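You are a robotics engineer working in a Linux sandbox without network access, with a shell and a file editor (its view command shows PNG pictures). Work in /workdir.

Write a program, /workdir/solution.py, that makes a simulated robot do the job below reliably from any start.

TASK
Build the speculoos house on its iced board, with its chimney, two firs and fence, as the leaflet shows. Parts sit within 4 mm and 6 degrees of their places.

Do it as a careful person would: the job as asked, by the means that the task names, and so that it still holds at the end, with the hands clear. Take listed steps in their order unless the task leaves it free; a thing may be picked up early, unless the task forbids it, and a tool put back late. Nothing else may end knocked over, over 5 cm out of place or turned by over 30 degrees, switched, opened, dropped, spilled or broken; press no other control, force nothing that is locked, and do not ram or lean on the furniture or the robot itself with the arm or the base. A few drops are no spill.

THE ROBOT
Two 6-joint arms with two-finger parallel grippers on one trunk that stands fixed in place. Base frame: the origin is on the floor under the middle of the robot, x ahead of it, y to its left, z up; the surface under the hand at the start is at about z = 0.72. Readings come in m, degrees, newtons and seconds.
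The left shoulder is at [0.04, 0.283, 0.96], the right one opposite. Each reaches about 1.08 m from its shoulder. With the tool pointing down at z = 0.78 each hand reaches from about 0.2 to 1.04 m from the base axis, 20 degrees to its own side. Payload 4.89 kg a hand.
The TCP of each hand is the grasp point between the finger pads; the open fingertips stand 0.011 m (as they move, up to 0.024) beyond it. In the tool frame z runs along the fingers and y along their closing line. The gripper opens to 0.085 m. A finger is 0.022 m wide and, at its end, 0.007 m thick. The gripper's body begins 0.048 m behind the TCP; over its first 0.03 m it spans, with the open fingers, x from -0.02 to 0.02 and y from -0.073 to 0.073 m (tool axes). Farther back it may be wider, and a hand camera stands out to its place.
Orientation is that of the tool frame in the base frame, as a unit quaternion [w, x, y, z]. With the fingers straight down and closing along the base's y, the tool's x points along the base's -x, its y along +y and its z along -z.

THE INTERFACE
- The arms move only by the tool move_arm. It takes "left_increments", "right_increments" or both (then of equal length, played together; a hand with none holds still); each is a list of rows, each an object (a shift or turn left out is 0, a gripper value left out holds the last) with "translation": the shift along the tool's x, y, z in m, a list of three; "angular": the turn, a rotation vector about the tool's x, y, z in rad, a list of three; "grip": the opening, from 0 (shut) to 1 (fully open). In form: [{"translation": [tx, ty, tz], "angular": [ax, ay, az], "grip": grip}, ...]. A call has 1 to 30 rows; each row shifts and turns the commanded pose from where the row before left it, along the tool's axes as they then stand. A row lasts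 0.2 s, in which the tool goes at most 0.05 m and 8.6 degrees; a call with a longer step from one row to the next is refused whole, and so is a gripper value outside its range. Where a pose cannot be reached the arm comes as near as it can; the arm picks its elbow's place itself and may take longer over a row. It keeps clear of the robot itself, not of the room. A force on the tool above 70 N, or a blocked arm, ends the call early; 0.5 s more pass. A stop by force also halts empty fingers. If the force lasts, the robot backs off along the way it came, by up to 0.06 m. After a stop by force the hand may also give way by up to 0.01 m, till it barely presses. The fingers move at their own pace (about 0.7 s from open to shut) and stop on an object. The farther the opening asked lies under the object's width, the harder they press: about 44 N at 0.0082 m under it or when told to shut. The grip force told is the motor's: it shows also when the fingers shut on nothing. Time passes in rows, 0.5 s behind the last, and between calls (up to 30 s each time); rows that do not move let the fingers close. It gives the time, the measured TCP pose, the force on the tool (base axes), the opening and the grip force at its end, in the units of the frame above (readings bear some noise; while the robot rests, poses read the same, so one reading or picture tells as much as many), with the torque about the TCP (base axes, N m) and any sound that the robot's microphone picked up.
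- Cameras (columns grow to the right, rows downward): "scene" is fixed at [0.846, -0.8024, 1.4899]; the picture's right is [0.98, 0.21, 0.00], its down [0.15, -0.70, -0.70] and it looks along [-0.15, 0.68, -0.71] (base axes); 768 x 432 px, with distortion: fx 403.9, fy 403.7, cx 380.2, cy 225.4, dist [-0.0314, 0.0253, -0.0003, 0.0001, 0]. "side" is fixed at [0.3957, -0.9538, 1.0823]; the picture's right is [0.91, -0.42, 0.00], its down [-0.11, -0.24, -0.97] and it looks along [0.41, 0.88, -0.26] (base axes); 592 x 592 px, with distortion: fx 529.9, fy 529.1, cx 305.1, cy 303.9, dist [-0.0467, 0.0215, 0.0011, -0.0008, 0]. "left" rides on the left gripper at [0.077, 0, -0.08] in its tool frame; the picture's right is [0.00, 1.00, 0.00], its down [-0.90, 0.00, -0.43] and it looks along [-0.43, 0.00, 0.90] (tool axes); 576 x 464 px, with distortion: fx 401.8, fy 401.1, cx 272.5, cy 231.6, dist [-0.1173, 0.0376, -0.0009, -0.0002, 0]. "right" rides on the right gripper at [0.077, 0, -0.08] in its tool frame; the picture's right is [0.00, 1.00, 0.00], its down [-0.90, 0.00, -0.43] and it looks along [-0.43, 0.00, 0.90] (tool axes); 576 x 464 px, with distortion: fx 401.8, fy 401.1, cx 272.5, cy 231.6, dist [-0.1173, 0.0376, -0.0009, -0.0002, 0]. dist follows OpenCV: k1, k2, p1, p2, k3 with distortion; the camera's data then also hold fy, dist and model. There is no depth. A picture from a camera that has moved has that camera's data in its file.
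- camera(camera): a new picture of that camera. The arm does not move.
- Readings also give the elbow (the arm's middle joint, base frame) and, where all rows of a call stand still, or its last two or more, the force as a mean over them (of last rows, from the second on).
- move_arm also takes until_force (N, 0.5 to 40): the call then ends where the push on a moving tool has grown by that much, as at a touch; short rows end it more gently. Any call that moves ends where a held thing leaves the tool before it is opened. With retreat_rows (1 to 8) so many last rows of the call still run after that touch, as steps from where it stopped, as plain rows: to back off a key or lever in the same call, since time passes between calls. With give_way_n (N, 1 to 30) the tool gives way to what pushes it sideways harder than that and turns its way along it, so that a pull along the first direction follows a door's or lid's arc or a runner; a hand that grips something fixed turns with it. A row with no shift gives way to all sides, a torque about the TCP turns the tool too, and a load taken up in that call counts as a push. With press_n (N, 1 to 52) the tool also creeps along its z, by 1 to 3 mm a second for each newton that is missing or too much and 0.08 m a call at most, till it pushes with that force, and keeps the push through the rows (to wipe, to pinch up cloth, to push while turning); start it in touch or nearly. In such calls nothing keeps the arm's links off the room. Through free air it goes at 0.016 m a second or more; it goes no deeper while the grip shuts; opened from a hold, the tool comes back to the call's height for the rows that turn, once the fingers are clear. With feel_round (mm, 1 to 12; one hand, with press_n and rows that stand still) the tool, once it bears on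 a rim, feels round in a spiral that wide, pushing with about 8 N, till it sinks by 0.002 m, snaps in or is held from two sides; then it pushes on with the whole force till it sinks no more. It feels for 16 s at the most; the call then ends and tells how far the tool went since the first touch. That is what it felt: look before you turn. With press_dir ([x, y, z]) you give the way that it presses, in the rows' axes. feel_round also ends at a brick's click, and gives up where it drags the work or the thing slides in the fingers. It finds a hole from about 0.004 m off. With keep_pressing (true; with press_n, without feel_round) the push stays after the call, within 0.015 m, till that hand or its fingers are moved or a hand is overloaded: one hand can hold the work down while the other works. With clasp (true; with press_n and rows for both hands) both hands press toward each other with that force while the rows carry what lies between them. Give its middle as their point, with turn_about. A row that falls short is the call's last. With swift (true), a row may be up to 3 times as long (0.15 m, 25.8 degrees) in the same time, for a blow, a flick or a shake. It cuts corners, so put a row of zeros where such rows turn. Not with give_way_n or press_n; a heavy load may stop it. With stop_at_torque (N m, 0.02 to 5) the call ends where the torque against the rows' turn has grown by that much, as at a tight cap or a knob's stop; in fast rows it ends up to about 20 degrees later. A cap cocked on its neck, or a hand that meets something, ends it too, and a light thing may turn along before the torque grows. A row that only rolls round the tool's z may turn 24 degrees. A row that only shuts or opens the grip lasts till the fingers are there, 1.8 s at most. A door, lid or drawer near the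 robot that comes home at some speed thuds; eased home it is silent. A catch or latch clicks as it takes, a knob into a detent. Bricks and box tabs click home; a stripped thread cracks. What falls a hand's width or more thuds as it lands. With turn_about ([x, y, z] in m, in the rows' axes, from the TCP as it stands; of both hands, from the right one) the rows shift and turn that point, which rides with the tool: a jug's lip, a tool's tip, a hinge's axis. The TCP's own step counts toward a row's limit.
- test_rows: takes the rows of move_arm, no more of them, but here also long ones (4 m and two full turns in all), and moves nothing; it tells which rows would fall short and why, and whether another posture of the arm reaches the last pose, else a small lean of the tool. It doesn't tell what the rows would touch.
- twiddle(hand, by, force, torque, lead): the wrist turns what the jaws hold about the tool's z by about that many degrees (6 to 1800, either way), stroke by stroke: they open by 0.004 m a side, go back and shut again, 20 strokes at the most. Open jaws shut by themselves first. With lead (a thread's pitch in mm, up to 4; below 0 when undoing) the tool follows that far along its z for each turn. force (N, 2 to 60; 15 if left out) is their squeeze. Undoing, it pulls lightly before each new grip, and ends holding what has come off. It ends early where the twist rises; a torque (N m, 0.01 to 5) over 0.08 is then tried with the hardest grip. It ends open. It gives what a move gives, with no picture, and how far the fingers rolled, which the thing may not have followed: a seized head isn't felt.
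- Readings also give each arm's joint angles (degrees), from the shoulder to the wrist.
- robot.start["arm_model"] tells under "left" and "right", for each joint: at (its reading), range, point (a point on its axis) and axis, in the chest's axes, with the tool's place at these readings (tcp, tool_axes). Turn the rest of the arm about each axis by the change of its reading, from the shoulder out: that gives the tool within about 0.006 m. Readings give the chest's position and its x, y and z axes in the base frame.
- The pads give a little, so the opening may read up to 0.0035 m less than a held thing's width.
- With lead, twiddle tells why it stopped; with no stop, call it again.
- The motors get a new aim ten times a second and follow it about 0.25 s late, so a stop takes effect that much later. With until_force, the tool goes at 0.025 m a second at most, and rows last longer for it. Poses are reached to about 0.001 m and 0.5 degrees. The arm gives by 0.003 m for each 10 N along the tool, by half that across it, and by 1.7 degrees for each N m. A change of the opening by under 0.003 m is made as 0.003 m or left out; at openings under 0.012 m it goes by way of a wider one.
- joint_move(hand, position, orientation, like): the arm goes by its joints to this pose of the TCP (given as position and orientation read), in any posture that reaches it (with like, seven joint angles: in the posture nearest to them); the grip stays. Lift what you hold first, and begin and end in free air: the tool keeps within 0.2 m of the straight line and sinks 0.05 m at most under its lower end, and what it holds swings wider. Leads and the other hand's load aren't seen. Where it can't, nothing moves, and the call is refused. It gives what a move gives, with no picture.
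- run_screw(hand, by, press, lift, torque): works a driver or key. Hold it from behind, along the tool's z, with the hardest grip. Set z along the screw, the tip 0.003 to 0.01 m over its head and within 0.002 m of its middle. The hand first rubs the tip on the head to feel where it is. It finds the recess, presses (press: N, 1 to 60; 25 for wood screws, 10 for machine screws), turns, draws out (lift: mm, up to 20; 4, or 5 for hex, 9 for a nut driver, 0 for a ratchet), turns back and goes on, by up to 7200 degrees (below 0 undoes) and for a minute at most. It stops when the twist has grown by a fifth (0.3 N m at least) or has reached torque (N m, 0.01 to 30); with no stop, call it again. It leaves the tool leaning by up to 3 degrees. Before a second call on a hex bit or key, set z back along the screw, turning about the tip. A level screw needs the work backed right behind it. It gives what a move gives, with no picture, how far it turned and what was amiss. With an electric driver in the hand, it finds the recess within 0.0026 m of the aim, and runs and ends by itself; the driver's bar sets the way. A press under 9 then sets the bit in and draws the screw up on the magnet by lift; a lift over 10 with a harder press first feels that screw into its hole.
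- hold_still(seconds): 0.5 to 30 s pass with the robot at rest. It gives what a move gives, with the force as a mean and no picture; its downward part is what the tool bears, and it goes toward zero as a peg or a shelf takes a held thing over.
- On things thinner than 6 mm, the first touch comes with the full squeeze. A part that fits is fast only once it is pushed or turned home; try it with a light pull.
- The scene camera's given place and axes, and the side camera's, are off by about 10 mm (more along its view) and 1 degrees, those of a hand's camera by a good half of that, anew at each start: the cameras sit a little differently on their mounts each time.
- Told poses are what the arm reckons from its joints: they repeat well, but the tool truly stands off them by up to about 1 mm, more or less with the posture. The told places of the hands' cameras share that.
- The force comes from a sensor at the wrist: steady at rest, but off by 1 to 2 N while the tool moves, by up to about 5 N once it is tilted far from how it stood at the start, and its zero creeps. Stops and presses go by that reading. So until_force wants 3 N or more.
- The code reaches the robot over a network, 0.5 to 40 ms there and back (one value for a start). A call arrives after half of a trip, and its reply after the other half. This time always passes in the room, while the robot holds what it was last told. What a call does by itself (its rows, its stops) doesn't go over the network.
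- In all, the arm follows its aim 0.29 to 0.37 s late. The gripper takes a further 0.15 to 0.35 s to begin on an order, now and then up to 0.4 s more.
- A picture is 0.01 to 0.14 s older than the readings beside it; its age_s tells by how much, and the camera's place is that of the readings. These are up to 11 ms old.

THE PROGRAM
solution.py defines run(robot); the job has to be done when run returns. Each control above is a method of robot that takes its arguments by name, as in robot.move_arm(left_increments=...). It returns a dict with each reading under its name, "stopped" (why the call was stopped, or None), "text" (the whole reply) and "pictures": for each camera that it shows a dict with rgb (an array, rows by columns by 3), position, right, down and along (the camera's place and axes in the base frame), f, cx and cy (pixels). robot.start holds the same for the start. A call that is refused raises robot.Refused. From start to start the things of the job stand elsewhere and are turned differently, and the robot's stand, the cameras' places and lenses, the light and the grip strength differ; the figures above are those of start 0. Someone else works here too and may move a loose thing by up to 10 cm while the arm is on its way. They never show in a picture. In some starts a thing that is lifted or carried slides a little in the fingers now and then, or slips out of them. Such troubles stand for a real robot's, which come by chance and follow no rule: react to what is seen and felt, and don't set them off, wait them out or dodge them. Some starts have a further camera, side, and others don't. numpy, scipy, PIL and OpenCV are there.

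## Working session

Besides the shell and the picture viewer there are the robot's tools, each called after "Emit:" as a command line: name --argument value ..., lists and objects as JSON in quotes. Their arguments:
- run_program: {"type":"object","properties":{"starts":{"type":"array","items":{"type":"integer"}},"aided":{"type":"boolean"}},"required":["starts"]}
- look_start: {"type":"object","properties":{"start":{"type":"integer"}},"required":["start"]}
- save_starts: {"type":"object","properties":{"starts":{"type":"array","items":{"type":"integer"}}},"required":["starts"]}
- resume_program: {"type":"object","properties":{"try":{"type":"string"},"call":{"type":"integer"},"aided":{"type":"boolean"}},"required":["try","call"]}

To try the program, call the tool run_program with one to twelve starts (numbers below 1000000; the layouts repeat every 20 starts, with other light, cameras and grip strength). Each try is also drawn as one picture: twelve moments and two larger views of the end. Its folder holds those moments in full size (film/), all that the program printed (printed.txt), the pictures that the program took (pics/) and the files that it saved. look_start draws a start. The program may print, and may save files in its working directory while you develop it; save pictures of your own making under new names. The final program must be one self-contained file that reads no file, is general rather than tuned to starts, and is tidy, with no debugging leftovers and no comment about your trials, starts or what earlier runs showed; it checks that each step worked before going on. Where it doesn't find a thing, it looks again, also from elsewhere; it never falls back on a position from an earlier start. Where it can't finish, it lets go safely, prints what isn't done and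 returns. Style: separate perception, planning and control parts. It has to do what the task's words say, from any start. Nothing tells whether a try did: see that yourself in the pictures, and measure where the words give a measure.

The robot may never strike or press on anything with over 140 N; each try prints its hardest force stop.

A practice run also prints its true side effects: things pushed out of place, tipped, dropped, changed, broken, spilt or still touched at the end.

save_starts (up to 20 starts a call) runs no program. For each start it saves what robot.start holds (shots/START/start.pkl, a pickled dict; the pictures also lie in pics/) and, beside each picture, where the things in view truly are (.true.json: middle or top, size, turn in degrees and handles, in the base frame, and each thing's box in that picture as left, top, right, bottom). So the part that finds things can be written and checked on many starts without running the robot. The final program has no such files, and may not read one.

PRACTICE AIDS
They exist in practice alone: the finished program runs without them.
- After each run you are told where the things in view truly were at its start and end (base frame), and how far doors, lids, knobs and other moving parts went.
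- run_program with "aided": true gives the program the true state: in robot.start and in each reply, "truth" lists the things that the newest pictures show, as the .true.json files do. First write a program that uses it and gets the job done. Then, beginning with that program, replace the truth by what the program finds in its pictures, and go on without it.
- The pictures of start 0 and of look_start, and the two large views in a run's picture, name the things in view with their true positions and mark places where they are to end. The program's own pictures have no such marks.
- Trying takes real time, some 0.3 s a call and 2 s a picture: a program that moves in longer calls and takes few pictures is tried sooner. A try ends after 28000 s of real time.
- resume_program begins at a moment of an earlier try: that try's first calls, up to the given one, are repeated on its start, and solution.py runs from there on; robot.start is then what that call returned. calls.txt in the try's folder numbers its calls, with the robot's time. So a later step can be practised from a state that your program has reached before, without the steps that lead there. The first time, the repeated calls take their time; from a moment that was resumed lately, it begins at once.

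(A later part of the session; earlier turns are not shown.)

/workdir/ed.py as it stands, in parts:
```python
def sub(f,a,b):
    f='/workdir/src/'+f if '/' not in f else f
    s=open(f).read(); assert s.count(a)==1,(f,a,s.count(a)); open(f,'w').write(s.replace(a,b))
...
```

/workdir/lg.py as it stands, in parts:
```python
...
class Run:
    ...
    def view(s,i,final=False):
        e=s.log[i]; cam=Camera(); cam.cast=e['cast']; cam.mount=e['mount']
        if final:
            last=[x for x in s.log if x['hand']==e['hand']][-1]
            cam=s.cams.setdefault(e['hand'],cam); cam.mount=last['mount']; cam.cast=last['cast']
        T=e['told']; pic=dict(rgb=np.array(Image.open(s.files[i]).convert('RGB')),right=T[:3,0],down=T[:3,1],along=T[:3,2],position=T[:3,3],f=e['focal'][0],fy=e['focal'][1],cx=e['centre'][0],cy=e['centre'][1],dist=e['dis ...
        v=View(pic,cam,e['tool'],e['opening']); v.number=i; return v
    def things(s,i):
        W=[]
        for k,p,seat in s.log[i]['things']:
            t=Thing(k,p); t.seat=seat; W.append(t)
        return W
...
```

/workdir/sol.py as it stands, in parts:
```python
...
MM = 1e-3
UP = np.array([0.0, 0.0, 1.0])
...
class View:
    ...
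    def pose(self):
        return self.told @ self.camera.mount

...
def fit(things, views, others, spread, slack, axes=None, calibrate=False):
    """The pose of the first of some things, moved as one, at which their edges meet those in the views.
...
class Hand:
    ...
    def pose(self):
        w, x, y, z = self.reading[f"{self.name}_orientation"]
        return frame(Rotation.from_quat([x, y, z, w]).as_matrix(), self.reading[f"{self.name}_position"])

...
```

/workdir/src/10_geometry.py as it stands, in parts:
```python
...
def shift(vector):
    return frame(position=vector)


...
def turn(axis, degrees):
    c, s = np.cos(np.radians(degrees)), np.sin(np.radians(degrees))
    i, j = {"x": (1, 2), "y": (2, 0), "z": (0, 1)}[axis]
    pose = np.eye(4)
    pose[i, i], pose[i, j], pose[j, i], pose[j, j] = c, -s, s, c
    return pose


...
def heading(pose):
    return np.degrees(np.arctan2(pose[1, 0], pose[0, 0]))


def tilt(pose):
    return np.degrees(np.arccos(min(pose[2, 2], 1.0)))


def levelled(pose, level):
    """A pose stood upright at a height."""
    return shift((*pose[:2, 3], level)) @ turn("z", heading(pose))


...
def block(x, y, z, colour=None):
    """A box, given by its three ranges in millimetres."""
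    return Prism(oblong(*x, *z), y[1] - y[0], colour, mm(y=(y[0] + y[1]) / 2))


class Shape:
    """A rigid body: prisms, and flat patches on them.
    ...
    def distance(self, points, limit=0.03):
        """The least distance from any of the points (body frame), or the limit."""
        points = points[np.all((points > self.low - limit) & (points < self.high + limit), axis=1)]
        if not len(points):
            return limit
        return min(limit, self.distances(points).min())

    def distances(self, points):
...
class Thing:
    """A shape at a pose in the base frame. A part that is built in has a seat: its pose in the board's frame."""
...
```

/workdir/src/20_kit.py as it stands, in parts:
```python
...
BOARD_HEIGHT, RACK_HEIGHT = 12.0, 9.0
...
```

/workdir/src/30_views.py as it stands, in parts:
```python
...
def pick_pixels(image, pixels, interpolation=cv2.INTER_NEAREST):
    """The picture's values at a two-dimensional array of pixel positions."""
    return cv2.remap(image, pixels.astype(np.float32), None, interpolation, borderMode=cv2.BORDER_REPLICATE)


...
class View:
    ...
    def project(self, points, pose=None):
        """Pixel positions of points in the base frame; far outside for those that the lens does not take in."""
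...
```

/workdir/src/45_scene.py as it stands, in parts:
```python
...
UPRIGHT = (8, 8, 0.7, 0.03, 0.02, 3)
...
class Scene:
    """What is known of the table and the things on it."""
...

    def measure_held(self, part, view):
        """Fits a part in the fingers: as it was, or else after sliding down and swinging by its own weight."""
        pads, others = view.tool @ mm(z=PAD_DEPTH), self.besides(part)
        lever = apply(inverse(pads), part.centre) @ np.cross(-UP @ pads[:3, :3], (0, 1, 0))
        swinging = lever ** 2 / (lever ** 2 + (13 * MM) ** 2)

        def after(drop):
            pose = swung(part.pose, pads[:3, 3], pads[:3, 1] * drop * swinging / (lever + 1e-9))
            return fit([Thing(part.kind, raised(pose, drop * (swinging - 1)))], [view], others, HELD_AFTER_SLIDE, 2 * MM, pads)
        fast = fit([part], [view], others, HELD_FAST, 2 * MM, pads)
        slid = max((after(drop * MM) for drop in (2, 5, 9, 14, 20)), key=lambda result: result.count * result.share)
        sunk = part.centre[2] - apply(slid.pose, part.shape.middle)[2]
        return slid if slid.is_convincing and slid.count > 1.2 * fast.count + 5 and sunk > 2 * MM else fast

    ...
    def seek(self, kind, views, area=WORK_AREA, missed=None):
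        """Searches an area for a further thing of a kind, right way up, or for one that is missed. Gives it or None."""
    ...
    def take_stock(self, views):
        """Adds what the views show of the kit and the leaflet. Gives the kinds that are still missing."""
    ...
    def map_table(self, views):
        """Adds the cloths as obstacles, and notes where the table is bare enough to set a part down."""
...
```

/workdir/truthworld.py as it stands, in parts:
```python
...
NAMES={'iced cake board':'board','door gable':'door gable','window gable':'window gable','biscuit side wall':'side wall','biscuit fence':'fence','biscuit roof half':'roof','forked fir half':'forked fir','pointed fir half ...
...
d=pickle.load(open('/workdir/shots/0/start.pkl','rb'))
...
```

```bash
cd /workdir && cat src/70* src/80* dev/99* build.sh ed.py lg.py dbg.py sm.py
```

```text
# ======================================================================================================================
# Control
# ======================================================================================================================

class Setback(Exception):
    """A step did not go as planned."""


class Lost(Exception):
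    """A step failed in a way that another try will not mend."""


class Hand:
    """Moves one hand, works its fingers and takes its pictures."""

    TOUCH = 5.0

    def __init__(self, robot, name):
        self.robot, self.name, self.reading, self.camera = robot, name, robot.start, Camera()

    @property
    def pose(self):
        w, x, y, z = self.reading[f"{self.name}_orientation"]
        return frame(Rotation.from_quat([x, y, z, w]).as_matrix(), self.reading[f"{self.name}_position"])

    @property
    def opening(self):
        return self.reading[f"{self.name}_gripper_width"] / MM

    @property
    def squeeze(self):
        return self.reading[f"{self.name}_gripper_force"]

    @property
    def force(self):
        return np.array(self.reading[f"{self.name}_contact_force"])

    def look(self):
        picture = self.robot.camera(camera=self.name)["pictures"][self.name]
        return View(picture, self.camera, self.pose, self.opening)

    def send(self, rows, **options):
        """Plays rows, and gives the reason if they were cut short."""
        for first in range(0, len(rows), 30):
            try:
                self.reading = self.robot.move_arm(**{f"{self.name}_increments": rows[first:first + 30]}, **options)
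            except self.robot.Refused as refusal:
                raise Setback(f"a move was refused: {refusal}") from refusal
            if self.reading["stopped"]:
                return self.reading["stopped"]
        return None

    def rest(self):
        """Waits until the arm stands still."""
        for _ in range(8):
            before, self.reading = self.pose, self.robot.hold_still(seconds=0.5)
            distance, angle = apart(before, self.pose)
            if distance < 0.3 * MM and angle < 0.15:
                break

    def follow(self, poses, **options):
        """Goes through poses and comes to rest. Gives the reason if it was stopped on the way."""
        if not poses:
            return None
        steps = [untwist(inverse(a) @ b) for a, b in zip([self.pose] + poses, poses)]
        stopped = self.send([{"translation": s[:3].tolist(), "angular": s[3:].tolist()} for s in steps], **options)
        distance, angle = apart(self.pose, poses[-1])
        if stopped or distance > 1.2 * MM or angle > 0.6:
            self.rest()
        return stopped

    def go(self, corners, stride):
        """Goes straight from pose to pose through free air."""
        stopped = self.follow([pose for a, b in zip([self.pose] + corners, corners) for pose in line(a, b, stride)])
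        if stopped:
            raise Setback(f"the {self.name} hand was stopped: {stopped}")

    def align(self, pose, point):
        """Goes to a pose, and corrects until a point of the tool's frame is where it should be."""
        for _ in range(4):
            self.go([pose], 0.015)
            if np.linalg.norm(apply(self.pose, point) - apply(pose, point)) < 0.7 * MM:
                break

    def feel_toward(self, pose, creep=0.0, touch=TOUCH):
        """Goes slowly toward a pose, the last stretch more slowly still. Tells whether it touched something."""
        start = self.pose
        distance = apart(start, pose)[0]
        if 0 < creep < distance - 2 * MM:
            nearly = start @ twist(untwist(inverse(start) @ pose) * (1 - creep / distance))
            poses = line(start, nearly, 2.5 * MM) + line(nearly, pose, 1 * MM)
        else:
            poses = line(start, pose, (1 if creep else 2.5) * MM)
        return bool(self.follow(poses, until_force=touch))

    def lean_on(self):
        """Presses lightly down on what the hand has met, and gives the force with which that pushes back."""
        self.follow([raised(self.pose, -1.5 * MM)])
        self.rest()
        return self.force

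    def set_opening(self, opening):
        self.send([{"grip": float(np.clip(opening / FULL_OPENING, 0, 1))}])

    def grip(self, width):
        """Closes on a part of a width (mm), gently enough for biscuit. Tells whether it holds something."""
        for bite in (2.2, 3.6) if width < 10 else (3.5, 5.5):
            self.set_opening(width + 2)
            self.set_opening(width - bite)
            if self.squeeze > 4:
                break
        return self.squeeze > 2.5 and abs(self.opening - width) < 4

    @property
    def is_holding(self):
        return self.squeeze > 1.5


# ======================================================================================================================
# The job
# ======================================================================================================================

PARKED = {hand: shift((0.42, side * 0.5, 1.12)) @ POINTING_DOWN for hand, side in (("left", 1), ("right", -1))}
OVERVIEWS = {"left": [(0.70, 0.16), (0.86, 0.14), (0.52, 0.10)], "right": [(0.70, -0.26), (0.86, -0.32), (0.52, -0.30)]}
CALIBRATION_ATTITUDES = [(-90, 0, 0), (-45, 22, -18), (0, -12, 0), (0, 32, 0), (45, 22, 18), (90, 0, 0)]
SEARCH_ATTITUDES = [(0, 16, 0), (60, 10, 0), (-60, 10, 0)]
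GOOD_ENOUGH = (3.2 * MM, 4.5)
ATTEMPTS = 7


class Builder:
    """Surveys the table, and then takes, carries, sets and checks one part after the other."""

    def __init__(self, robot):
        chest = np.array(robot.start["chest position"])
        self.hands = {name: Hand(robot, name) for name in HANDS}
        self.scene = Scene()
        self.planner = Planner(self.scene, {name: Arm(robot.start["arm_model"][name], chest) for name in HANDS})
        self.part = self.hold = None

    # Getting about

    def travel(self, hand, end):
        """Brings a hand, with whatever it carries, over the scene to a pose."""
        way = self.planner.route(hand.name, hand.pose, end, round(hand.opening), self.part, self.hold)
        if way is None:
            raise Setback("there is no clear way")
        for leg, stride in zip(way, (0.03, 0.049, 0.026)):
            hand.go(leg, stride)

    def park(self, name):
        if apart(self.hands[name].pose, PARKED[name])[0] > 0.03:
            self.travel(self.hands[name], PARKED[name])

    def use(self, name):
        """One hand, after the other has made room."""
        self.park(HANDS[1 - HANDS.index(name)])
        return self.hands[name]

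    def view_of(self, hand, target, distance, attitude=(0, 0, 0)):
        """A view of a point, in a list that is empty if the hand cannot get there."""
        for farther in (0, 0.05, 0.1):
            tool = self.planner.viewpoint(hand.name, np.array(target), distance + farther, *attitude)
            if tool is not None:
                self.travel(hand, tool)
                return [hand.look()]
        return []

    # Survey

    def overview(self, name, number):
        return self.view_of(self.use(name), (*OVERVIEWS[name][number], self.scene.table), 0.52, (0, 16, 0))

    def survey(self):
        """Finds everything, and learns on the board how the cameras sit."""
        scene = self.scene
        unknown = Thing("unknown", shift(UP * scene.table), Shape([block((300, 1300), (-800, 800), (0, 135))]))
        scene.things.append(unknown)
        for hand in self.hands.values():
            hand.go([raised(hand.pose, max(0.0, 1.06 - hand.pose[2, 3]))], 0.04)
        views = []
        for number in range(3):
            views += self.overview("left", number) + self.overview("right", number)
            scene.board = scene.seek("board", views, missed=unknown)
            if scene.board:
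                break
        else:
            raise Setback("the board was not found")
        for name in reversed(HANDS):
            close = [view for attitude in CALIBRATION_ATTITUDES
                     for view in self.view_of(self.use(name), scene.board.pose[:3, 3], 0.31, attitude)]
            self.calibrate(close)
            views += close + self.overview(name, 1)
        scene.things = [scene.board]
        if scene.take_stock(views):
            views += self.overview("left", 2) + self.overview("right", 2)
            for kind in scene.take_stock(views):
                print(f"The {kind} was not found.")
        scene.map_table(views)

    def calibrate(self, views):
        """Fits the board and the camera's mount together. The table keeps its height unless that is clearly wrong."""
        scene, board = self.scene, self.scene.board
        guesses = [Thing("board", levelled(board.pose, board.level) @ turn("z", angle)) for angle in (0, 180)]
        rough = max((fit(guess, views, [], (10, 10, 5, 0.1, 0.1, 4), 12 * MM, calibrate=True) for guess in guesses),
                    key=lambda result: result.count)
        if abs(rough.pose[2, 3] - board.level) > 3.5 * MM:
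            board.level, scene.table = rough.pose[2, 3], rough.pose[2, 3] - BOARD_HEIGHT * MM
        result = fit(Thing("board", levelled(rough.pose, board.level)), views, [], UPRIGHT, 3 * MM, calibrate=True)
        if not convincing(result, 0.7, 500):
            raise Setback("a camera could not be calibrated")
        board.pose = result.pose

    # Keeping track

    def confirm(self, hand, thing, views, slack):
        """Measures a thing again. If it is not where it was, looks for it and gives up the present attempt."""
        result = self.scene.measure(thing, views, slack)
        if not convincing(result):
            self.find_again(hand, thing)
            raise Setback(f"the {thing.kind} had moved")
        self.scene.put(thing, result.pose)

    def find_again(self, hand, thing):
        """Looks for a thing around its last place, from one side after the other."""
        views = []
        for attitude in SEARCH_ATTITUDES:
            views += self.view_of(hand, (*thing.centre[:2], self.scene.table), 0.42, attitude)
            if views and self.scene.relocate(thing, views):
                return
        raise Lost(f"the {thing.kind} cannot be found")

    def feel_for_load(self, hand):
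        if not hand.is_holding:
            raise Lost(f"the {self.part.kind} fell")

    def check_hold(self, hand, view):
        """Measures how the part now sits in the fingers."""
        self.feel_for_load(hand)
        self.part.pose = hand.pose @ self.hold
        pads, others = hand.pose @ mm(z=PAD_DEPTH), self.scene.besides(self.part)
        fit(self.part, [view], others, HELD_LOOSELY, 4 * MM, pads)
        return fit(self.part, [view], others, HELD_FAST, 2 * MM, pads)

    # One part

    def take(self, hand, part, grasp):
        """Measures a part from the side and from straight ahead, grips it and lifts it free."""
        opening, views = approach_opening(grasp.width), []
        hand.set_opening(opening)
        beside = self.planner.side_view(hand.name, part, part.pose @ grasp.tool, opening)
        if beside is not None:
            self.travel(hand, beside)
            views.append(hand.look())
            self.confirm(hand, part, views, 8 * MM)
        self.travel(hand, backed(part.pose @ grasp.tool))
        view = hand.look()
        self.confirm(hand, part, [view], 3 * MM)
        self.confirm(hand, part, views + [view], 3 * MM)
        tool = part.pose @ grasp.tool
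        hand.align(backed(tool), np.array([0, 0, 0.02]))
        if hand.feel_toward(tool) and apart(hand.pose, tool)[0] > 3 * MM:
            hand.go([backed(tool)], 0.01)
            raise Setback(f"the fingers met something at the {part.kind}")
        if not hand.grip(grasp.width):
            hand.set_opening(opening)
            hand.go([backed(tool)], 0.01)
            raise Setback(f"the fingers missed the {part.kind}")
        lift = self.planner.free_height(part, part.pose)
        self.part, self.hold = part, between_pads(inverse(hand.pose) @ part.pose)
        self.check_hold(hand, hand.look())
        hand.go([raised(hand.pose, lift)], 0.008)

    def set_down(self, hand, move):
        """Carries the held part to its target, lowers it into place and lets go."""
        scene, part = self.scene, self.part

        def target():
            if move.seat is None:
                return move.target
            return scene.board.pose @ move.seat @ mm(x=-1.0 if part.kind == "roof" else 0)
        rise = self.planner.free_height(part, target())
        for height in (rise + 0.05, rise):
            hover = raised(target() @ inverse(self.hold), height)
            if height > rise and not self.planner.arms[hand.name].reaches(hover):
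                continue
            self.travel(hand, hover)
            view = hand.look()
            held = self.check_hold(hand, view)
            if move.seat is not None:
                self.confirm(hand, scene.board, [view], 6 * MM)
        if convincing(held):
            self.hold = inverse(hand.pose) @ held.pose
        hand.align(raised(target() @ inverse(self.hold), rise), self.hold[:3, 3])
        self.lower(hand, target() @ inverse(self.hold))
        hand.set_opening(release_opening(move.grasp.width))
        part.pose, self.part, self.hold = target(), None, None
        part.seat, part.level = move.seat, None if part.kind in BLOCKS else part.pose[2, 3]
        hand.go([backed(hand.pose)], 0.01)
        scene.measure(part, [hand.look()], 4 * MM)

    def lower(self, hand, tool):
        """Lowers the held part until it stands at the pose, easing it past the edges that it meets."""
        idle, aside = hand.force, np.zeros(3)
        for attempt in range(7):
            hand.feel_toward(shift(aside) @ raised(tool, -3 * MM), 16 * MM, 5 if self.part.kind in BLOCKS else 6.5)
            self.feel_for_load(hand)
            if hand.pose[2, 3] - tool[2, 3] < 2.5 * MM:
                return
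            push = (hand.lean_on() - idle) * (1, 1, 0)
            around = turn("z", 135 * attempt)[:3, 0]
            aside = aside + 0.9 * MM * unit(push) if np.linalg.norm(push) > 1.0 else 1.3 * MM * around
            hand.go([shift(aside) @ raised(tool, hand.pose[2, 3] - tool[2, 3] + 4 * MM)], 0.005)
        raise Setback(f"the {self.part.kind} did not go in")

    def put_back(self, hand, move, pose, tool):
        """Returns the held part to the pose from which the tool took it, where it settles straight again."""
        part = self.part
        clear = self.planner.free_height(part, hand.pose @ self.hold)
        hand.feel_toward(raised(hand.pose, clear + 5 * MM))
        self.travel(hand, raised(tool, self.planner.free_height(part, pose) + 15 * MM))
        self.feel_for_load(hand)
        hand.feel_toward(raised(tool, -10 * MM), 30 * MM)
        hand.set_opening(release_opening(move.grasp.width))
        part.pose, self.part, self.hold = pose, None, None
        hand.go([backed(hand.pose)], 0.01)

    def attempt(self, kind, seats):
        """One try at bringing a part to one of its seats, or nearer to them."""
        move = self.planner.next_move(kind, seats)
        if move is None:
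            raise Lost(f"no hand can bring a {kind} to its place")
        hand = self.use(move.hand)
        self.take(hand, move.part, move.grasp)
        pose = move.part.pose
        tool = pose @ inverse(self.hold)
        try:
            self.set_down(hand, move)
        except Setback:
            if self.part is not None:
                self.put_back(hand, move, pose, tool)
            raise

    def build(self):
        self.survey()
        for kind, seats in STEPS:
            setbacks = 0
            while open_seats := [seat for seat in seats if not self.is_taken(kind, seat)]:
                try:
                    self.attempt(kind, open_seats)
                except Setback:
                    setbacks += 1
                    if setbacks == ATTEMPTS:
                        raise
        for name in HANDS:
            self.park(name)

    def is_taken(self, kind, seat):
        return any(t.kind == kind and t.seat is not None and apart(t.seat, seat)[0] < MM for t in self.scene.things)


def run(robot):
    try:
        Builder(robot).build()
    except (Setback, Lost) as trouble:
        print("Not done:", trouble)


# ---- development logging (not part of the final program)
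import pickle as _pk, time as _time, traceback as _tb
_LOG = []; _B = [None]; _R = [None]
def _p(p): return '%s y%.1f t%s' % (np.round(p[:3, 3] * 1e3, 1), heading(p), np.degrees(np.arcsin(p[2, :2])).round(1))
def _d(a, b):
    s = untwist(inverse(a) @ b); return '%s %s' % (np.round(s[:3] * 1e3, 1), np.degrees(s[3:]).round(1))
def _say(*a): print('%6.1f' % _R[0].get('time_s', 0), *a)
_look = Hand.look
def _look2(self):
    v = _look(self); b = _B[0]
    _LOG.append(dict(hand=self.name, tool=self.pose, opening=self.opening, told=v.told, focal=v.focal, centre=v.centre, dist=v.distortion, mount=self.camera.mount, cast=self.camera.cast,
        levels=[t.level for t in b.scene.things if t.kind in SHAPES], things=[(t.kind, t.pose, t.seat) for t in b.scene.things if t.kind in SHAPES], held=b.part and (b.part.kind, b.hold), table=b.scene.table, truth=_R[0].get('truth')))
    v.number = len(_LOG) - 1
    return v
Hand.look = _look2
_fit = fit
def fit(thing, views, others, spread, slack, axes=None, calibrate=False):
    r = _fit(thing, views, others, spread, slack, axes, calibrate)
    b = _B[0]
    _say('   fit', ('HELD ' if b.part is thing else '') + thing.kind, [getattr(v, 'number', -1) for v in views], _d(thing.pose, r.pose), '%.2f %d' % r[1:], (_p(r.pose), _d(np.eye(4), views[0].camera.mount)) if calibrate else '')
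    return r
_NM={'iced cake board':'board','door gable':'door gable','window gable':'window gable','biscuit side wall':'side wall','biscuit fence':'fence','biscuit roof half':'roof','forked fir half':'forked fir','pointed fir half':'pointed fir','biscuit chimney':'chimney','biscuit wall rack':'wall rack','biscuit roof rack':'roof rack'}
_H = [None]
def _held(o):
    b = _B[0]
    if not b or b.part is None or not o.get('truth') or 'left_position' not in o: _H[0] = None if not b or b.part is None else _H[0]; return
    h = min(b.hands.values(), key=lambda h: -abs(o[h.name + '_gripper_force']))
    if o[h.name + '_gripper_force'] < 1.5: return
    w, x, y, z = o[h.name + '_orientation']; T = frame(Rotation.from_quat([x, y, z, w]).as_matrix(), o[h.name + '_position'])
    P = T @ b.hold; c = apply(P, b.part.shape.middle)
    ts = [t for t in o['truth'] if _NM.get(t['name']) == b.part.kind]
    if not ts: return
    t = min(ts, key=lambda t: np.linalg.norm(c - t['centre']))
    d = (np.array(t['centre']) - c) @ T[:3, :3] * 1e3; e = np.r_[d, t['tilt'] - np.degrees(np.arccos(min(1, P[2, 2]))), (t['yaw'] - heading(P) + 90) % 180 - 90]
    if _H[0] is None or np.abs(e - _H[0]).max() > 1.6:
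        _say('   TRUE in hand', b.part.kind, np.round(e, 1)); _H[0] = e
class _Spy:
    def __init__(s, r): s.r = r; s.start = r.start; s.Refused = r.Refused; _R[0] = dict(r.start)
    def __getattr__(s, n):
        f = getattr(s.r, n)
        def g(**k):
            o = f(**k); _R[0].update(o)
            for l in o.get('text', '').split('\n'):
                if 'heard' in l: _say('   !!', l)
            _held(o)
            if o.get('stopped'): _say('   stop', o['stopped'][:300] if 'as much as was asked' not in o['stopped'] else o['stopped'][95:220])
            return o
        return g
def _wrap(cls, name, before=None, after=None):
    f = getattr(cls, name)
    def g(self, *a, **k):
        if before: before(self, *a, **k)
        r = f(self, *a, **k)
        if after: after(self, r, *a, **k)
        return r
    setattr(cls, name, g)
_wrap(Builder, '__init__', lambda s, *a: _B.__setitem__(0, s))
_wrap(Builder, 'take', lambda s, h, p, g: _say('TAKE', p.kind, h.name, _p(p.pose), 'spot', np.round(apply(g.tool, np.array([0, 0, .012])) * 1e3), 'lean %.0f' % np.degrees(np.arccos(-g.tool[2, 2]))))
_wrap(Builder, 'survey', None, lambda s, r: [_say(t.kind, _p(t.pose), np.round(t.shape.middle, 2) if t.kind == 'cloth' else '') for t in s.scene.things] + [_say('bare', np.round(s.scene.bare_spots[:12:3], 2).tolist())])
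_wrap(Hand, 'grip', None, lambda s, r, w: _say('   grip', r, '%.1f mm %.1f N' % (s.opening, s.squeeze)))
_F0 = [0]
_wrap(Hand, 'feel_toward', lambda s, *a, **k: _F0.__setitem__(0, s.force), lambda s, r, p, *a, **k: _say('   felt', r, 'off', np.round((s.pose - p)[:3, 3] * 1e3, 1), 'dF', np.round(s.force - _F0[0], 1), 'sq %.1f' % s.squeeze))
_wrap(Hand, 'lean_on', None, lambda s, r: _say('   lean', np.round((r - _F0[0]) @ s.pose[:3, :3], 1)))
_wrap(Builder, 'put_back', lambda s, *a: _say('PUT BACK'))
_wrap(Builder, 'set_down', None, lambda s, *a: _say('PLACED'))
Lost.__init__ = lambda s, *a: (_say('SETBACK LOST', *a), Exception.__init__(s, *a), _after())[1]
def _after():
    b = _B[0]; h = min(b.hands.values(), key=lambda h: -apart(h.pose, PARKED[h.name])[0]); h.rest(); h.look(); h.robot.camera(camera='scene')
    _say('TRUTH', [(t['name'], t['centre'], t['yaw'], t['tilt']) for t in _R[0].get('truth') or [] if b.part and _NM.get(t['name']) == b.part.kind], 'hand', _p(h.pose))
_init = Setback.__init__
Setback.__init__ = lambda s, *a: (_say('SETBACK', type(s).__name__, *a), _init(s, *a))[1]
ATTEMPTS = 3
_run = run
def run(robot):
    np.set_printoptions(suppress=True, linewidth=200)
    import io, contextlib
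    out = io.StringIO(); t = _time.process_time()
    with contextlib.redirect_stdout(out):
        try: _run(_Spy(robot))
        except BaseException: print(_tb.format_exc())
    text = out.getvalue(); open('trace.txt', 'w').write(text); _pk.dump(_LOG, open('log.pkl', 'wb'))
    keep = [l[:150] for l in text.split('\n') if l and (not l[:6].strip().replace('.', '').isdigit() or 'SETBACK' in l or '!!' in l)]
    print('\n'.join(keep[-8:])); print('cpu %.0f s, robot %.0f s, %d pictures' % (_time.process_time() - t, _R[0]['time_s'], len(_LOG)))
cat src/*.py > sol.py
if [ "$1" = final ]; then cp sol.py solution.py; elif [ "$1" = dev ]; then cat sol.py dev/99_dev.py > solution.py; fi
def sub(f,a,b):
    f='/workdir/src/'+f if '/' not in f else f
    s=open(f).read(); assert s.count(a)==1,(f,a,s.count(a)); open(f,'w').write(s.replace(a,b))
def between(f,a,b,new):
    f='/workdir/src/'+f if '/' not in f else f
    s=open(f).read(); assert s.count(a)==1,(f,a,s.count(a)); i=s.index(a); j=s.index(b,i) if b else len(s); open(f,'w').write(s[:i]+new+s[j:])
from dbg import *
import os
class Run:
    def __init__(s,n):
        s.dir=sorted(glob.glob(f'/workdir/runs/{n}*' if isinstance(n,str) else f'/workdir/runs/{n:03d}_*'))[0]
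        s.log=pickle.load(open(s.dir+'/log.pkl','rb'))
        s.files=[f for f in sorted(glob.glob(s.dir+'/pics/*.png'),key=lambda f:int(os.path.basename(f).split('_')[0])) if not os.path.basename(f).startswith('000_')]
        s.cams={}
    def view(s,i,final=False):
        e=s.log[i]; cam=Camera(); cam.cast=e['cast']; cam.mount=e['mount']
        if final:
            last=[x for x in s.log if x['hand']==e['hand']][-1]
            cam=s.cams.setdefault(e['hand'],cam); cam.mount=last['mount']; cam.cast=last['cast']
        T=e['told']; pic=dict(rgb=np.array(Image.open(s.files[i]).convert('RGB')),right=T[:3,0],down=T[:3,1],along=T[:3,2],position=T[:3,3],f=e['focal'][0],fy=e['focal'][1],cx=e['centre'][0],cy=e['centre'][1],dist=e['dist'])
        v=View(pic,cam,e['tool'],e['opening']); v.number=i; return v
    def things(s,i):
        W=[]
        for k,p,seat in s.log[i]['things']:
            t=Thing(k,p); t.seat=seat; W.append(t)
        return W
    def held(s,i):
        h=s.log[i]['held']; return h and Thing(h[0],s.log[i]['tool']@h[1])
    def truth(s,i): return [Thing(NAMES[t['name']],tpose(t)) for t in s.log[i]['truth'] or [] if t['name'] in NAMES]
def tile(ims,cols,name):
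    h,w=ims[0].shape[:2]; ims=list(ims)+[np.zeros_like(ims[0])]*(-len(ims)%cols)
    Image.fromarray(np.vstack([np.hstack(ims[i:i+cols]) for i in range(0,len(ims),cols)])).save('/workdir/v/'+name+'.png')
if __name__=='__main__':
    import sys
    r=Run(sys.argv[1]); ids=[int(a) for a in sys.argv[2:]]
    ims=[]
    for i in ids:
        im=np.clip(r.view(i).rgb,0,255).astype(np.uint8).copy(); cv2.putText(im,str(i),(5,20),0,.7,(255,0,255),2); ims.append(im)
    tile(ims,min(3,len(ims)),'a')
from truthworld import *
from tools import loadcam,sheet
from xlib import q2R
from PIL import Image
PAL=np.array([(0,0,0),(120,160,220),(255,255,255),(200,80,0),(200,170,90),(255,150,200),(220,0,0),(255,255,0),(0,200,0)],np.uint8)
def mkview(pic,cam,opening=85,tool=None):
    axes=np.column_stack([pic[n] for n in('right','down','along')])
    if tool is None: tool=frame(axes,pic['position'])@inverse(CAMERA_MOUNT)
    return View(pic,cam,tool,opening)
def draw(view,things,others=None,s=2,slack=1e-3,gain=1.0):
    im=cv2.resize(np.clip(view.rgb*gain,0,255).astype(np.uint8),None,fx=s,fy=s,interpolation=cv2.INTER_CUBIC)
    cs,_=cv2.findContours(cv2.resize(view.free,None,fx=s,fy=s,interpolation=0),cv2.RETR_LIST,cv2.CHAIN_APPROX_NONE); cv2.drawContours(im,cs,-1,(255,0,255),1)
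    for t in things:
        oth=[o for o in (others if others is not None else things) if o is not t]
        e=contours(t.kind); P=apply(t.pose,e.points); ok=view.unhidden(P,[t]+oth,t)
        for u in view.project(P[ok]): cv2.circle(im,tuple(np.round((u+.5)*s-.5).astype(int)),0,(0,255,255),-1)
        m=match_edges(view,t,oth,slack)
        if m is None: continue
        r=np.sum((view.project(apply(t.pose,m.points))-m.pixels)*m.normals,1)
        for u,d in zip(m.pixels,r): cv2.circle(im,tuple(np.round((u+.5)*s-.5).astype(int)),1,(0,255,0) if abs(d)<.7 else (255,255,0) if abs(d)<1.5 else (255,0,0),-1)
    return im
def show(p): 
    return '%s yaw %.2f tilt %s'%(np.round(p[:3,3]*1e3,1),heading(p),np.degrees(p[2,:2]).round(2))
# compact per-part summary of traces:  python3 sm.py 013 [starts...]
import sys,glob,re
for d in sorted(glob.glob(f'/workdir/runs/{sys.argv[1]}_*')):
    if sys.argv[2:] and d.split('start')[-1] not in sys.argv[2:]: continue
    print('==',d.split('/')[-1]); cur=None
    for l in open(d+'/trace.txt'):
        if ' TAKE ' in l:
            if cur: print(cur)
            m=re.search(r'TAKE (.*?) (left|right).*spot \[(.*?)\] lean (\d+)',l); sp=m[3].split()
            cur='%s %s x%s l%s:'%(m[1][:8],m[2][0],sp[0].rstrip('.'),m[4]); gripped=False
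        elif cur is None: continue
        elif ' grip ' in l: gripped=True; cur+=' %dN'%float(l.split()[-2])
        elif ' felt ' in l and gripped: cur+=' %.0f'%float(re.search(r'off \[(.*?)\]',l)[1].split()[2])
        elif 'PUT BACK' in l: cur+=' BACK'
        elif 'SETBACK' in l: cur+=' !'+l.split('SETBACK')[1].split(' ',2)[2].strip()[-14:]
        elif ' NOTE ' in l: cur+=' '+l.split(' NOTE ')[1].strip()
    print(cur)
```

```bash
cd /workdir && cat truthworld.py feas.py t12.py t13.py tr.py; sed -i 's/view.project(apply(t.pose,m.points))-m.pixels/view.project(m.points)-m.pixels/' dbg.py; ls runs | tail -15; ls runs/013_start105; head -40 runs/013_start116/trace.txt
```

```text
import json,glob,pickle
import sol
from sol import *
NAMES={'iced cake board':'board','door gable':'door gable','window gable':'window gable','biscuit side wall':'side wall','biscuit fence':'fence','biscuit roof half':'roof','forked fir half':'forked fir','pointed fir half':'pointed fir','biscuit chimney':'chimney','biscuit wall rack':'wall rack','biscuit roof rack':'roof rack'}
def tpose(t):
    k=NAMES[t['name']]; c=t['centre']
    z={'board':.732,'wall rack':.729,'roof rack':.729}.get(k,t['foot_top_z'][0])
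    return shift((c[0],c[1],z))@turn('z',t['yaw'])
def truth(s):
    T={}
    for f in glob.glob(f'/workdir/shots/{s%20}/pics/*.true.json'):
        for t in json.load(open(f))['things']: T[(t['name'],tuple(t['centre']))]=t
    W=[Thing(NAMES[t['name']],tpose(t)) for t in T.values() if t['name'] in NAMES]
    ks=[t.kind for t in W]
    for rack,k in(('wall rack','side wall'),('roof rack','forked fir')):
        if rack not in ks:
            p=min([t for t in W if t.kind==k],key=lambda t:t.pose[0,3]); sl=[x for x in RACK_SLOTS[rack] if x[0]==k][0]
            W.append(Thing(rack,p.pose@mm(-sl[1],-sl[2])))
    return W
d=pickle.load(open('/workdir/shots/0/start.pkl','rb'))
def arms_of(s):
    d=pickle.load(open(f'/workdir/shots/{s%20}/start.pkl','rb'))
    return {h:Arm(d['arm_model'][h],np.array(d['chest position'])) for h in HANDS}
from truthworld import *
import sys,time
for s in map(int,sys.argv[1:]):
    sc=Scene(); sc.things=truth(s); sc.board=sc.loose('board')[0]; pl=Planner(sc,arms_of(s)); out=[]; t0=time.time()
    rx=sc.loose('wall rack')[0].pose[0,3]; sc.things.append(Thing('leaflet',shift((max(rx+.155,sc.board.pose[0,3]+.13),sc.board.pose[1,3]-.04,.72))))
    sc.bare_spots=[np.array(p) for p in [(.42,0)]*3+[(.42,.1)]*3]
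    for kind,seats in STEPS:
        seats=list(seats)
        while seats:
            m=pl.next_move(kind,seats)
            if m is None: out.append('FAIL '+kind); break
            G=m.grasp.tool; p=apply(G,np.array([0,0,.012]))*1e3
            out.append('%s%s:%s%.0f,%.0f/%.0f%s'%('' if m.seat is not None else 'STAGE ',kind[:5],m.hand[0],p[0],p[2],np.degrees(np.arccos(-G[2,2])),'x' if abs(G[0,1])>.5 else ''))
            m.part.pose=m.target; m.part.seat=m.seat
            if m.seat is not None: seats=[q for q in seats if apart(q,m.seat)[0]>.002]
    print(s,'%.0fs'%(time.time()-t0),' | '.join(out),flush=True)
# offline survey check on logged views
from lg import *
import sys
r=Run(sys.argv[1]); n=int(sys.argv[2])
vs=[r.view(i,final=True) for i in range(n)]
sc=Scene(); unknown=Thing("unknown", shift(UP * sc.table), Shape([block((300, 1300), (-800, 800), (0, 135))])); sc.things.append(unknown)
for c in r.cams.values(): c.mount=np.eye(4)
sc.board=sc.seek('board',vs[:2],missed=unknown); print(show(sc.board.pose))
b=Builder.__new__(Builder); b.scene=sc
b.calibrate(vs[2:8]); b.calibrate(vs[8:14]); sc.things=[sc.board]
print(sc.take_stock(vs)); sc.map_table(vs)
for t in sc.things: print(t.kind,show(t.pose))
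for k in ('roof','side wall','forked fir','board'):
    t=sc.loose(k)[0]; p=t.pose; sc.put(t,shift((.05,-.04,0))@p) if k in('roof','board') else sc.put([q for q in sc.things if t in sc.riders(q)][0],shift((.05,-.04,0))@[q for q in sc.things if t in sc.riders(q)][0].pose)
    print(k,sc.relocate(t,vs[:1] if k=='side wall' else vs[1:2]),apart(p,t.pose))
from lg import *
ims=[]
for s,i,k in (('104',39,'side wall'),('113',77,'forked fir')):
    r=Run('013_start'+s); v=r.view(i); W=r.things(i); P=min((t for t in W if t.kind==k and t.seat is None),key=lambda t:t.centre[0])
    ims.append(draw(v,[P],W,s=2,slack=8e-3,gain=1.3)[:700])
tile(ims,2,'a')
# truth of house parts relative to the true board for each logged picture: python3 tr.py 013_start104 from to [kind]
from lg import *
import sys
np.set_printoptions(suppress=True,linewidth=220,precision=1)
r=Run(sys.argv[1]); last={}
for i in range(int(sys.argv[2]),min(int(sys.argv[3]),len(r.log))):
    tr=r.log[i]['truth'] or []; B=[t for t in r.things(i) if t.kind=='board'][0]
    out=[]
    for k,t in enumerate(tr):
        if t['name'] not in NAMES or NAMES[t['name']] not in PARTS: continue
        if sys.argv[4:] and sys.argv[4] not in t['name']: continue
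        c=apply(inverse(B.pose),np.array(t['centre']))*1e3
        if not sys.argv[4:] and (abs(c[0])>160 or abs(c[1])>105): continue
        s='%s %s y%.0f t%d'%(NAMES[t['name']][:6],c.round(0).astype(int),(t['yaw']-heading(B.pose)+90)%180-90,t['tilt'])
        if s not in last: out.append(s); last[s]=1
    if out: print(i,r.log[i]['hand'][0],'held' if r.log[i]['held'] else '',' | '.join(out))
012_start21
012_start23
012_start66
013_start101
013_start102
013_start103
013_start104
013_start105
013_start107
013_start109
013_start111
013_start113
013_start116
013_start117
013_start118
calls.txt
film
film.png
log.pkl
pics
printed.txt
solution.py
trace.txt
  22.7    fit board [0] [-2.8  3.1 -0. ] [-0.  -0.   0.2] 1.00 366 
  22.7    fit board [0] [ 2.7 -3.  -0. ] [-0.   0.   0.2] 0.87 318 
  41.1    fit board [2, 3, 4, 5, 6, 7] [-2.8 -9.1 -1.7] [ 0.  -0.   0.3] 1.00 2106 ('[751.   40.5 730.3] y176.5 t[0. 0.]', '[2.  0.6 4.6] [-0.4  0.2  0.3]')
  41.1    fit board [2, 3, 4, 5, 6, 7] [ 2.7  8.9 -1.1] [-0.   0.   0.5] 0.86 1815 ('[750.8  40.4 730.9] y-3.3 t[-0. -0.]', '[2.2 1.  5.1] [-0.4  0.2  0.2]')
  41.1    fit board [2, 3, 4, 5, 6, 7] [-0.2  0.1 -0.2] [ 0.  -0.  -0.2] 1.00 2106 ('[751.1  40.4 731.8] y176.4 t[0. 0.]', '[2.2 1.2 3.2] [-0.4  0.1  0.5]')
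  71.3    fit board [9, 10, 11, 12, 13, 14] [ 1.9  0.3 -0.5] [ 0.  -0.  -0.1] 1.00 2106 ('[749.2  40.3 731.5] y176.3 t[0. 0.]', '[ 6.8 -2.4 -3.7] [-0.3  0.  -0.1]')
  71.3    fit board [9, 10, 11, 12, 13, 14] [-1.9 -0.3  0.3] [-0.   0.   0.3] 0.86 1819 ('[749.2  40.2 732.3] y-3.3 t[-0. -0.]', '[ 6.5 -2.8 -3.5] [-0.3  0.1 -0.5]')
  71.3    fit board [9, 10, 11, 12, 13, 14] [-0.1 -0.  -0. ] [ 0.  -0.  -0.2] 1.00 2107 ('[749.2  40.3 732. ] y176.0 t[0. 0.]', '[ 7.2 -2.3 -4.1] [-0.3 -0.   0.1]')
  77.5    fit wall rack [15, 0, 11] [-3.7  0.3  0. ] [-0.  -0.   1.2] 0.44 314 
  77.5    fit wall rack [15, 0] [-2.3  1.9 -0. ] [0.  0.  2.1] 0.41 208 
  77.5    fit wall rack [8, 1, 3] [-1.6 -2.6  0.1] [ 0.  -0.   0.1] 0.69 426 
  77.5    fit fence [8, 1, 3] [  5.6 -13.4   0. ] [ 0.  -0.   2.9] 0.23 58 
  77.5    fit fence [8, 1, 3] [-1.5  2.2 -0. ] [-0.  -0.   0.1] 0.18 43 
  77.5    fit side wall [8, 1, 3] [-3.9 -3.1 -0. ] [-0.   0.   5.1] 0.20 75 
  77.5    fit side wall [8, 1, 3] [-4.   2.1 -0. ] [ 0.   0.  -8.5] 0.21 91 
  77.5    fit door gable [8, 1, 3] [-6.6 -0.9 -0. ] [-0.   0.  -4.8] 0.23 87 
  77.5    fit window gable [8, 1, 3] [2.9 4.8 0. ] [ 0.  -0.   0.7] 0.13 51 
  77.5    fit fence [8, 1, 3] [-13.8  -4.1  -0. ] [ 0. -0. 12.] 0.09 36 
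  77.5    fit fence [8, 1, 3] [-2.9 -1.9 -0. ] [ 0.  -0.  -6.3] 0.20 53 
  77.5    fit side wall [8, 1, 3] [ 2.8 -6.3 -0. ] [ 0.  -0.  -2.4] 0.21 83 
  77.5    fit side wall [8, 1, 3] [  4.1 -10.9  -0. ] [ 0.  -0.  -8.3] 0.17 87 
  77.5    fit door gable [8, 1, 3] [ 6.3 -1.  -0. ] [ 0.  -0.   0.5] 0.28 94 
  77.5    fit window gable [8, 1, 3] [ 6.3 -2.7 -0. ] [-0.  -0.  -2.5] 0.20 80 
  77.5    fit fence [8, 1, 3] [-13.8  -4.1  -0. ] [ 0. -0. 12.] 0.09 36 
  77.5    fit fence [8, 1, 3] [-2.9 -1.9 -0. ] [ 0.  -0.  -6.3] 0.20 53 
  77.5    fit side wall [8, 1, 3] [ 2.8 -6.3 -0. ] [ 0.  -0.  -2.4] 0.21 83 
  77.5    fit side wall [8, 1, 3] [  4.1 -10.9  -0. ] [ 0.  -0.  -8.3] 0.17 87 
  77.5    fit window gable [8, 1, 3] [ 6.1 -0.8  0. ] [ 0.  -0.   0.7] 0.27 89 
  77.5    fit door gable [8, 1, 3] [ 7.  -3.2 -0. ] [ 0.  -0.  -2.9] 0.20 86 
  77.5    fit roof rack [15, 0, 13] [-3.9 -2.7 -0. ] [0.  0.  1.5] 0.32 220 
  77.5    fit roof rack [0, 15] [ 4.3 -3.9  0. ] [ 0.   0.  -8.5] 0.10 42 
  77.5    fit roof rack [8, 1] [-7.2 -3.3  0. ] [-0.   0.  -7.2] 0.19 70 
  77.5    fit roof [1, 8, 2] [-1.9  1.1  2.4] [ 5.5  1.4 -0.1] 0.92 736 
  77.5    fit roof [8, 1] [0.4 2.2 3.1] [-0.1 -1.4  1.6] 0.84 456 
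  77.5    fit chimney [2, 1, 8] [ 4.6 -1.6  5.1] [-0.  -1.3  3.3] 0.73 398 
  77.5    fit leaflet [15] [-3.5  3.   0. ] [-0.  -0.  -0.8] 0.96 233 
  93.3    fit roof rack [15, 0, 16] [-1.1 -2.8  0. ] [-0.   0.   1.3] 0.32 246 
  93.3    fit roof rack [16, 0] [-2.4  6.   0. ] [ 0.   0.  -0.6] 0.08 34 
  93.3    fit roof rack [17] [-2.3 -3.3  0. ] [ 0.  -0.   5.8] 0.06 15 
The roof rack was not found.
```

```bash
cd /workdir && cat > /tmp/e.py <<'EOF'
from ed import *
sub('45_scene.py','''    def measure_held(self, part, view):''','''    def calibrate(self, views):
        """Fits the board and a camera's mount together. The table keeps its height unless that is clearly wrong."""
        def at_level(pose):
            return [Thing("board", levelled(pose, self.table + BOARD_HEIGHT * MM))]
        rough = max((fit(at_level(self.board.pose @ turn("z", angle)), views, [], (10, 10, 5, 0.1, 0.1, 4), 12 * MM,
                         calibrate=True) for angle in (0, 180)), key=lambda result: result.count)
        if abs(rough.pose[2, 3] - self.table - BOARD_HEIGHT * MM) > 3.5 * MM:
            self.table = rough.pose[2, 3] - BOARD_HEIGHT * MM
        result = fit(at_level(rough.pose), views, [], UPRIGHT, 3 * MM, calibrate=True)
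        self.board.pose = result.pose
        return result.share > 0.7 and result.count > 500

    def measure_held(self, part, view):''')
EOF
python3 /tmp/e.py; cat > t12.py <<'EOF'
# offline survey check on logged views
from lg import *
import sys,time
np.set_printoptions(suppress=True,linewidth=200,precision=1)
def survey(name,n=16,verbose=False):
    r=Run(name)
    vs=[r.view(i,final=True) for i in range(n)]
    sc=Scene(); unknown=Thing("unknown", shift(UP * sc.table), Shape([block((300, 1300), (-800, 800), (0, 135))])); sc.things.append(unknown)
    for c in r.cams.values(): c.mount=np.eye(4)
    sc.board=sc.seek('board',vs[:2],missed=unknown)
    ok=sc.calibrate([vs[1]]+vs[2:8]), sc.calibrate([vs[0]]+vs[9:15]); sc.things=[sc.board]
    miss=sc.take_stock(vs); sc.map_table(vs)
    T={}
    for e in r.log[:n]:
        for t in e['truth'] or []: T[t['name'],tuple(np.round(t['centre'],2))]=t
    out=[]
    for t in sc.things:
        c=[x for x in T.values() if NAMES.get(x['name'])==t.kind]
        if not c: continue
        x=min(c,key=lambda x:np.linalg.norm(np.array(x['centre'])-t.centre)); d=(t.centre-x['centre'])*1e3
        dy=(heading(t.pose)-x['yaw']+90)%180-90; dt=tilt(t.pose)-x['tilt']
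        if verbose or np.abs(d[:2]).max()>2.5 or abs(dy)>2.5 or abs(dt)>3: out.append('%s %s y%.1f t%.1f'%(t.kind,d,dy,dt))
    return r,sc,vs,(ok,miss,out)
if __name__=='__main__':
    for s in sys.argv[1:]:
        t0=time.time(); r,sc,vs,res=survey('013_start'+s); print(s,'%.0fs'%(time.time()-t0),res,flush=True)
EOF
sh build.sh; export OMP_NUM_THREADS=1; (python3 t12.py 116 117 118 101 102 103 > /tmp/a.txt 2>&1 & python3 t12.py 104 105 107 109 111 113 > /tmp/b.txt 2>&1; wait); cat /tmp/a.txt /tmp/b.txt
```

```text
Traceback (most recent call last):
  File "/workdir/t12.py", line 26, in <module>
    t0=time.time(); r,sc,vs,res=survey('013_start'+s); print(s,'%.0fs'%(time.time()-t0),res,flush=True)
                                ~~~~~~^^^^^^^^^^^^^^^
  File "/workdir/t12.py", line 12, in survey
    miss=sc.take_stock(vs); sc.map_table(vs)
  File "/workdir/sol.py", line 993, in take_stock
    self.fill_rack(thing, views)
    ~~~~~~~~~~~~~~^^^^^^^^^^^^^^
  File "/workdir/sol.py", line 1006, in fill_rack
    best = max((tried(rack.pose @ turn("z", angle), {}) for angle in (0, 180)), key=lambda t: t[0])
  File "/workdir/sol.py", line 1006, in <genexpr>
    best = max((tried(rack.pose @ turn("z", angle), {}) for angle in (0, 180)), key=lambda t: t[0])
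                ~~~~~^^^^^^^^^^^^^^^^^^^^^^^^^^^^^^^^^^
  File "/workdir/sol.py", line 1004, in tried
    results = [fit([p], chosen, around + [q for q in parts if q is not p], UPRIGHT, 5 * MM) for p in parts]
               ~~~^^^^^^^^^^^^^^^^^^^^^^^^^^^^^^^^^^^^^^^^^^^^^^^^^^^^^^^^^^^^^^^^^^^^^^^^^
  File "/workdir/sol.py", line 633, in fit
    pairs = [(view, match_edges(view, trial, others + [t for t in trials if t is not trial], reach))
                    ~~~~~~~~~~~^^^^^^^^^^^^^^^^^^^^^^^^^^^^^^^^^^^^^^^^^^^^^^^^^^^^^^^^^^^^^^^^^^^^
  File "/workdir/sol.py", line 574, in match_edges
    used[used] = view.unhidden(apply(thing.pose, within_face[used]), [thing], thing)
                 ~~~~~~~~~~~~~^^^^^^^^^^^^^^^^^^^^^^^^^^^^^^^^^^^^^^^^^^^^^^^^^^^^^^
  File "/workdir/sol.py", line 492, in unhidden
    shown = pick_pixels(self.free, self.project(points)[None])[0] > 0
            ~~~~~~~~~~~^^^^^^^^^^^^^^^^^^^^^^^^^^^^^^^^^^^^^^^
  File "/workdir/sol.py", line 427, in pick_pixels
    return cv2.remap(image, pixels.astype(np.float32), None, interpolation, borderMode=cv2.BORDER_REPLICATE)
           ~~~~~~~~~^^^^^^^^^^^^^^^^^^^^^^^^^^^^^^^^^^^^^^^^^^^^^^^^^^^^^^^^^^^^^^^^^^^^^^^^^^^^^^^^^^^^^^^^
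cv2.error: OpenCV(4.12.0) /io/opencv/modules/imgproc/src/imgwarp.cpp:1703: error: (-215:Assertion failed) !_map1.empty() in function 'remap'

Traceback (most recent call last):
  File "/workdir/t12.py", line 26, in <module>
    t0=time.time(); r,sc,vs,res=survey('013_start'+s); print(s,'%.0fs'%(time.time()-t0),res,flush=True)
                                ~~~~~~^^^^^^^^^^^^^^^
  File "/workdir/t12.py", line 12, in survey
    miss=sc.take_stock(vs); sc.map_table(vs)
  File "/workdir/sol.py", line 993, in take_stock
    self.fill_rack(thing, views)
    ~~~~~~~~~~~~~~^^^^^^^^^^^^^^
  File "/workdir/sol.py", line 1006, in fill_rack
    best = max((tried(rack.pose @ turn("z", angle), {}) for angle in (0, 180)), key=lambda t: t[0])
  File "/workdir/sol.py", line 1006, in <genexpr>
    best = max((tried(rack.pose @ turn("z", angle), {}) for angle in (0, 180)), key=lambda t: t[0])
                ~~~~~^^^^^^^^^^^^^^^^^^^^^^^^^^^^^^^^^^
  File "/workdir/sol.py", line 1004, in tried
    results = [fit([p], chosen, around + [q for q in parts if q is not p], UPRIGHT, 5 * MM) for p in parts]
               ~~~^^^^^^^^^^^^^^^^^^^^^^^^^^^^^^^^^^^^^^^^^^^^^^^^^^^^^^^^^^^^^^^^^^^^^^^^^
  File "/workdir/sol.py", line 633, in fit
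    pairs = [(view, match_edges(view, trial, others + [t for t in trials if t is not trial], reach))
                    ~~~~~~~~~~~^^^^^^^^^^^^^^^^^^^^^^^^^^^^^^^^^^^^^^^^^^^^^^^^^^^^^^^^^^^^^^^^^^^^
  File "/workdir/sol.py", line 574, in match_edges
    used[used] = view.unhidden(apply(thing.pose, within_face[used]), [thing], thing)
                 ~~~~~~~~~~~~~^^^^^^^^^^^^^^^^^^^^^^^^^^^^^^^^^^^^^^^^^^^^^^^^^^^^^^
  File "/workdir/sol.py", line 492, in unhidden
    shown = pick_pixels(self.free, self.project(points)[None])[0] > 0
            ~~~~~~~~~~~^^^^^^^^^^^^^^^^^^^^^^^^^^^^^^^^^^^^^^^
  File "/workdir/sol.py", line 427, in pick_pixels
    return cv2.remap(image, pixels.astype(np.float32), None, interpolation, borderMode=cv2.BORDER_REPLICATE)
           ~~~~~~~~~^^^^^^^^^^^^^^^^^^^^^^^^^^^^^^^^^^^^^^^^^^^^^^^^^^^^^^^^^^^^^^^^^^^^^^^^^^^^^^^^^^^^^^^^
cv2.error: OpenCV(4.12.0) /io/opencv/modules/imgproc/src/imgwarp.cpp:1703: error: (-215:Assertion failed) !_map1.empty() in function 'remap'
```

```bash
cd /workdir && cat > /tmp/e.py <<'EOF'
from ed import *
sub('30_views.py','''        shown = pick_pixels(self.free, self.project(points)[None])[0] > 0
''','''        if not len(points):
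            return np.zeros(0, bool)
        shown = pick_pixels(self.free, self.project(points)[None])[0] > 0
''')
EOF
python3 /tmp/e.py; sh build.sh; export OMP_NUM_THREADS=1; (python3 t12.py 116 117 118 101 102 103 > /tmp/a.txt 2>&1 & python3 t12.py 104 105 107 109 111 113 > /tmp/b.txt 2>&1; wait); cat /tmp/a.txt /tmp/b.txt
```

```text
116 10s ((True, True), [], ['wall rack [-3.7  0.1  2. ] y0.3 t0.0', 'fence [-3.4 -0.9  1.5] y-0.4 t0.0', 'fence [-2.7 -0.5  0.1] y-0.8 t0.0', 'side wall [-3.4  0.   1.8] y0.0 t0.0', 'side wall [-3.2 -0.2  1.6] y-0.3 t0.0', 'door gable [-3.8  0.8  0.9] y-0.1 t0.0', 'window gable [-3.8  0.6  1.5] y-0.2 t0.0'])
117 9s ((True, True), [], ['wall rack [-3.   1.5  1.5] y0.1 t0.0', 'fence [-2.5  1.6  0.6] y-0.1 t0.0', 'side wall [-2.9  1.6  1.3] y-0.5 t0.0', 'side wall [-2.6  1.5  1.4] y0.3 t0.0'])
118 10s ((True, True), ['chimney'], [])
101 10s ((True, True), [], ['fence [-4.  0.  1.] y2.4 t0.0', 'roof [-0.7  2.2  3.1] y-0.6 t3.6'])
102 9s ((True, True), [], ['roof [ 0.7 -2.8 -8.3] y1.6 t0.0', 'roof [ -3.   -4.5 -11.1] y-1.1 t6.3'])
103 9s ((True, True), [], [])
104 9s ((True, True), ['chimney'], ['side wall [ 2.3 -3.   0.3] y-0.3 t0.0', 'roof [-0.6 -2.7 -4.8] y-1.1 t2.5'])
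105 9s ((True, True), [], ['side wall [-3.4 -0.   0.3] y0.1 t0.0'])
107 9s ((True, True), [], ['wall rack [-2.5 -0.4  0.6] y0.3 t0.0', 'roof [ 0.5  0.1 -0.1] y1.0 t8.1'])
109 10s ((True, True), [], ['roof [-0.6 -2.   0.6] y0.8 t3.1', 'chimney [0.4 4.2 4.2] y0.1 t1.8'])
111 10s ((True, True), [], ['chimney [ 0.2 -1.4 -0.2] y0.5 t3.2'])
113 9s ((True, True), [], [])
```

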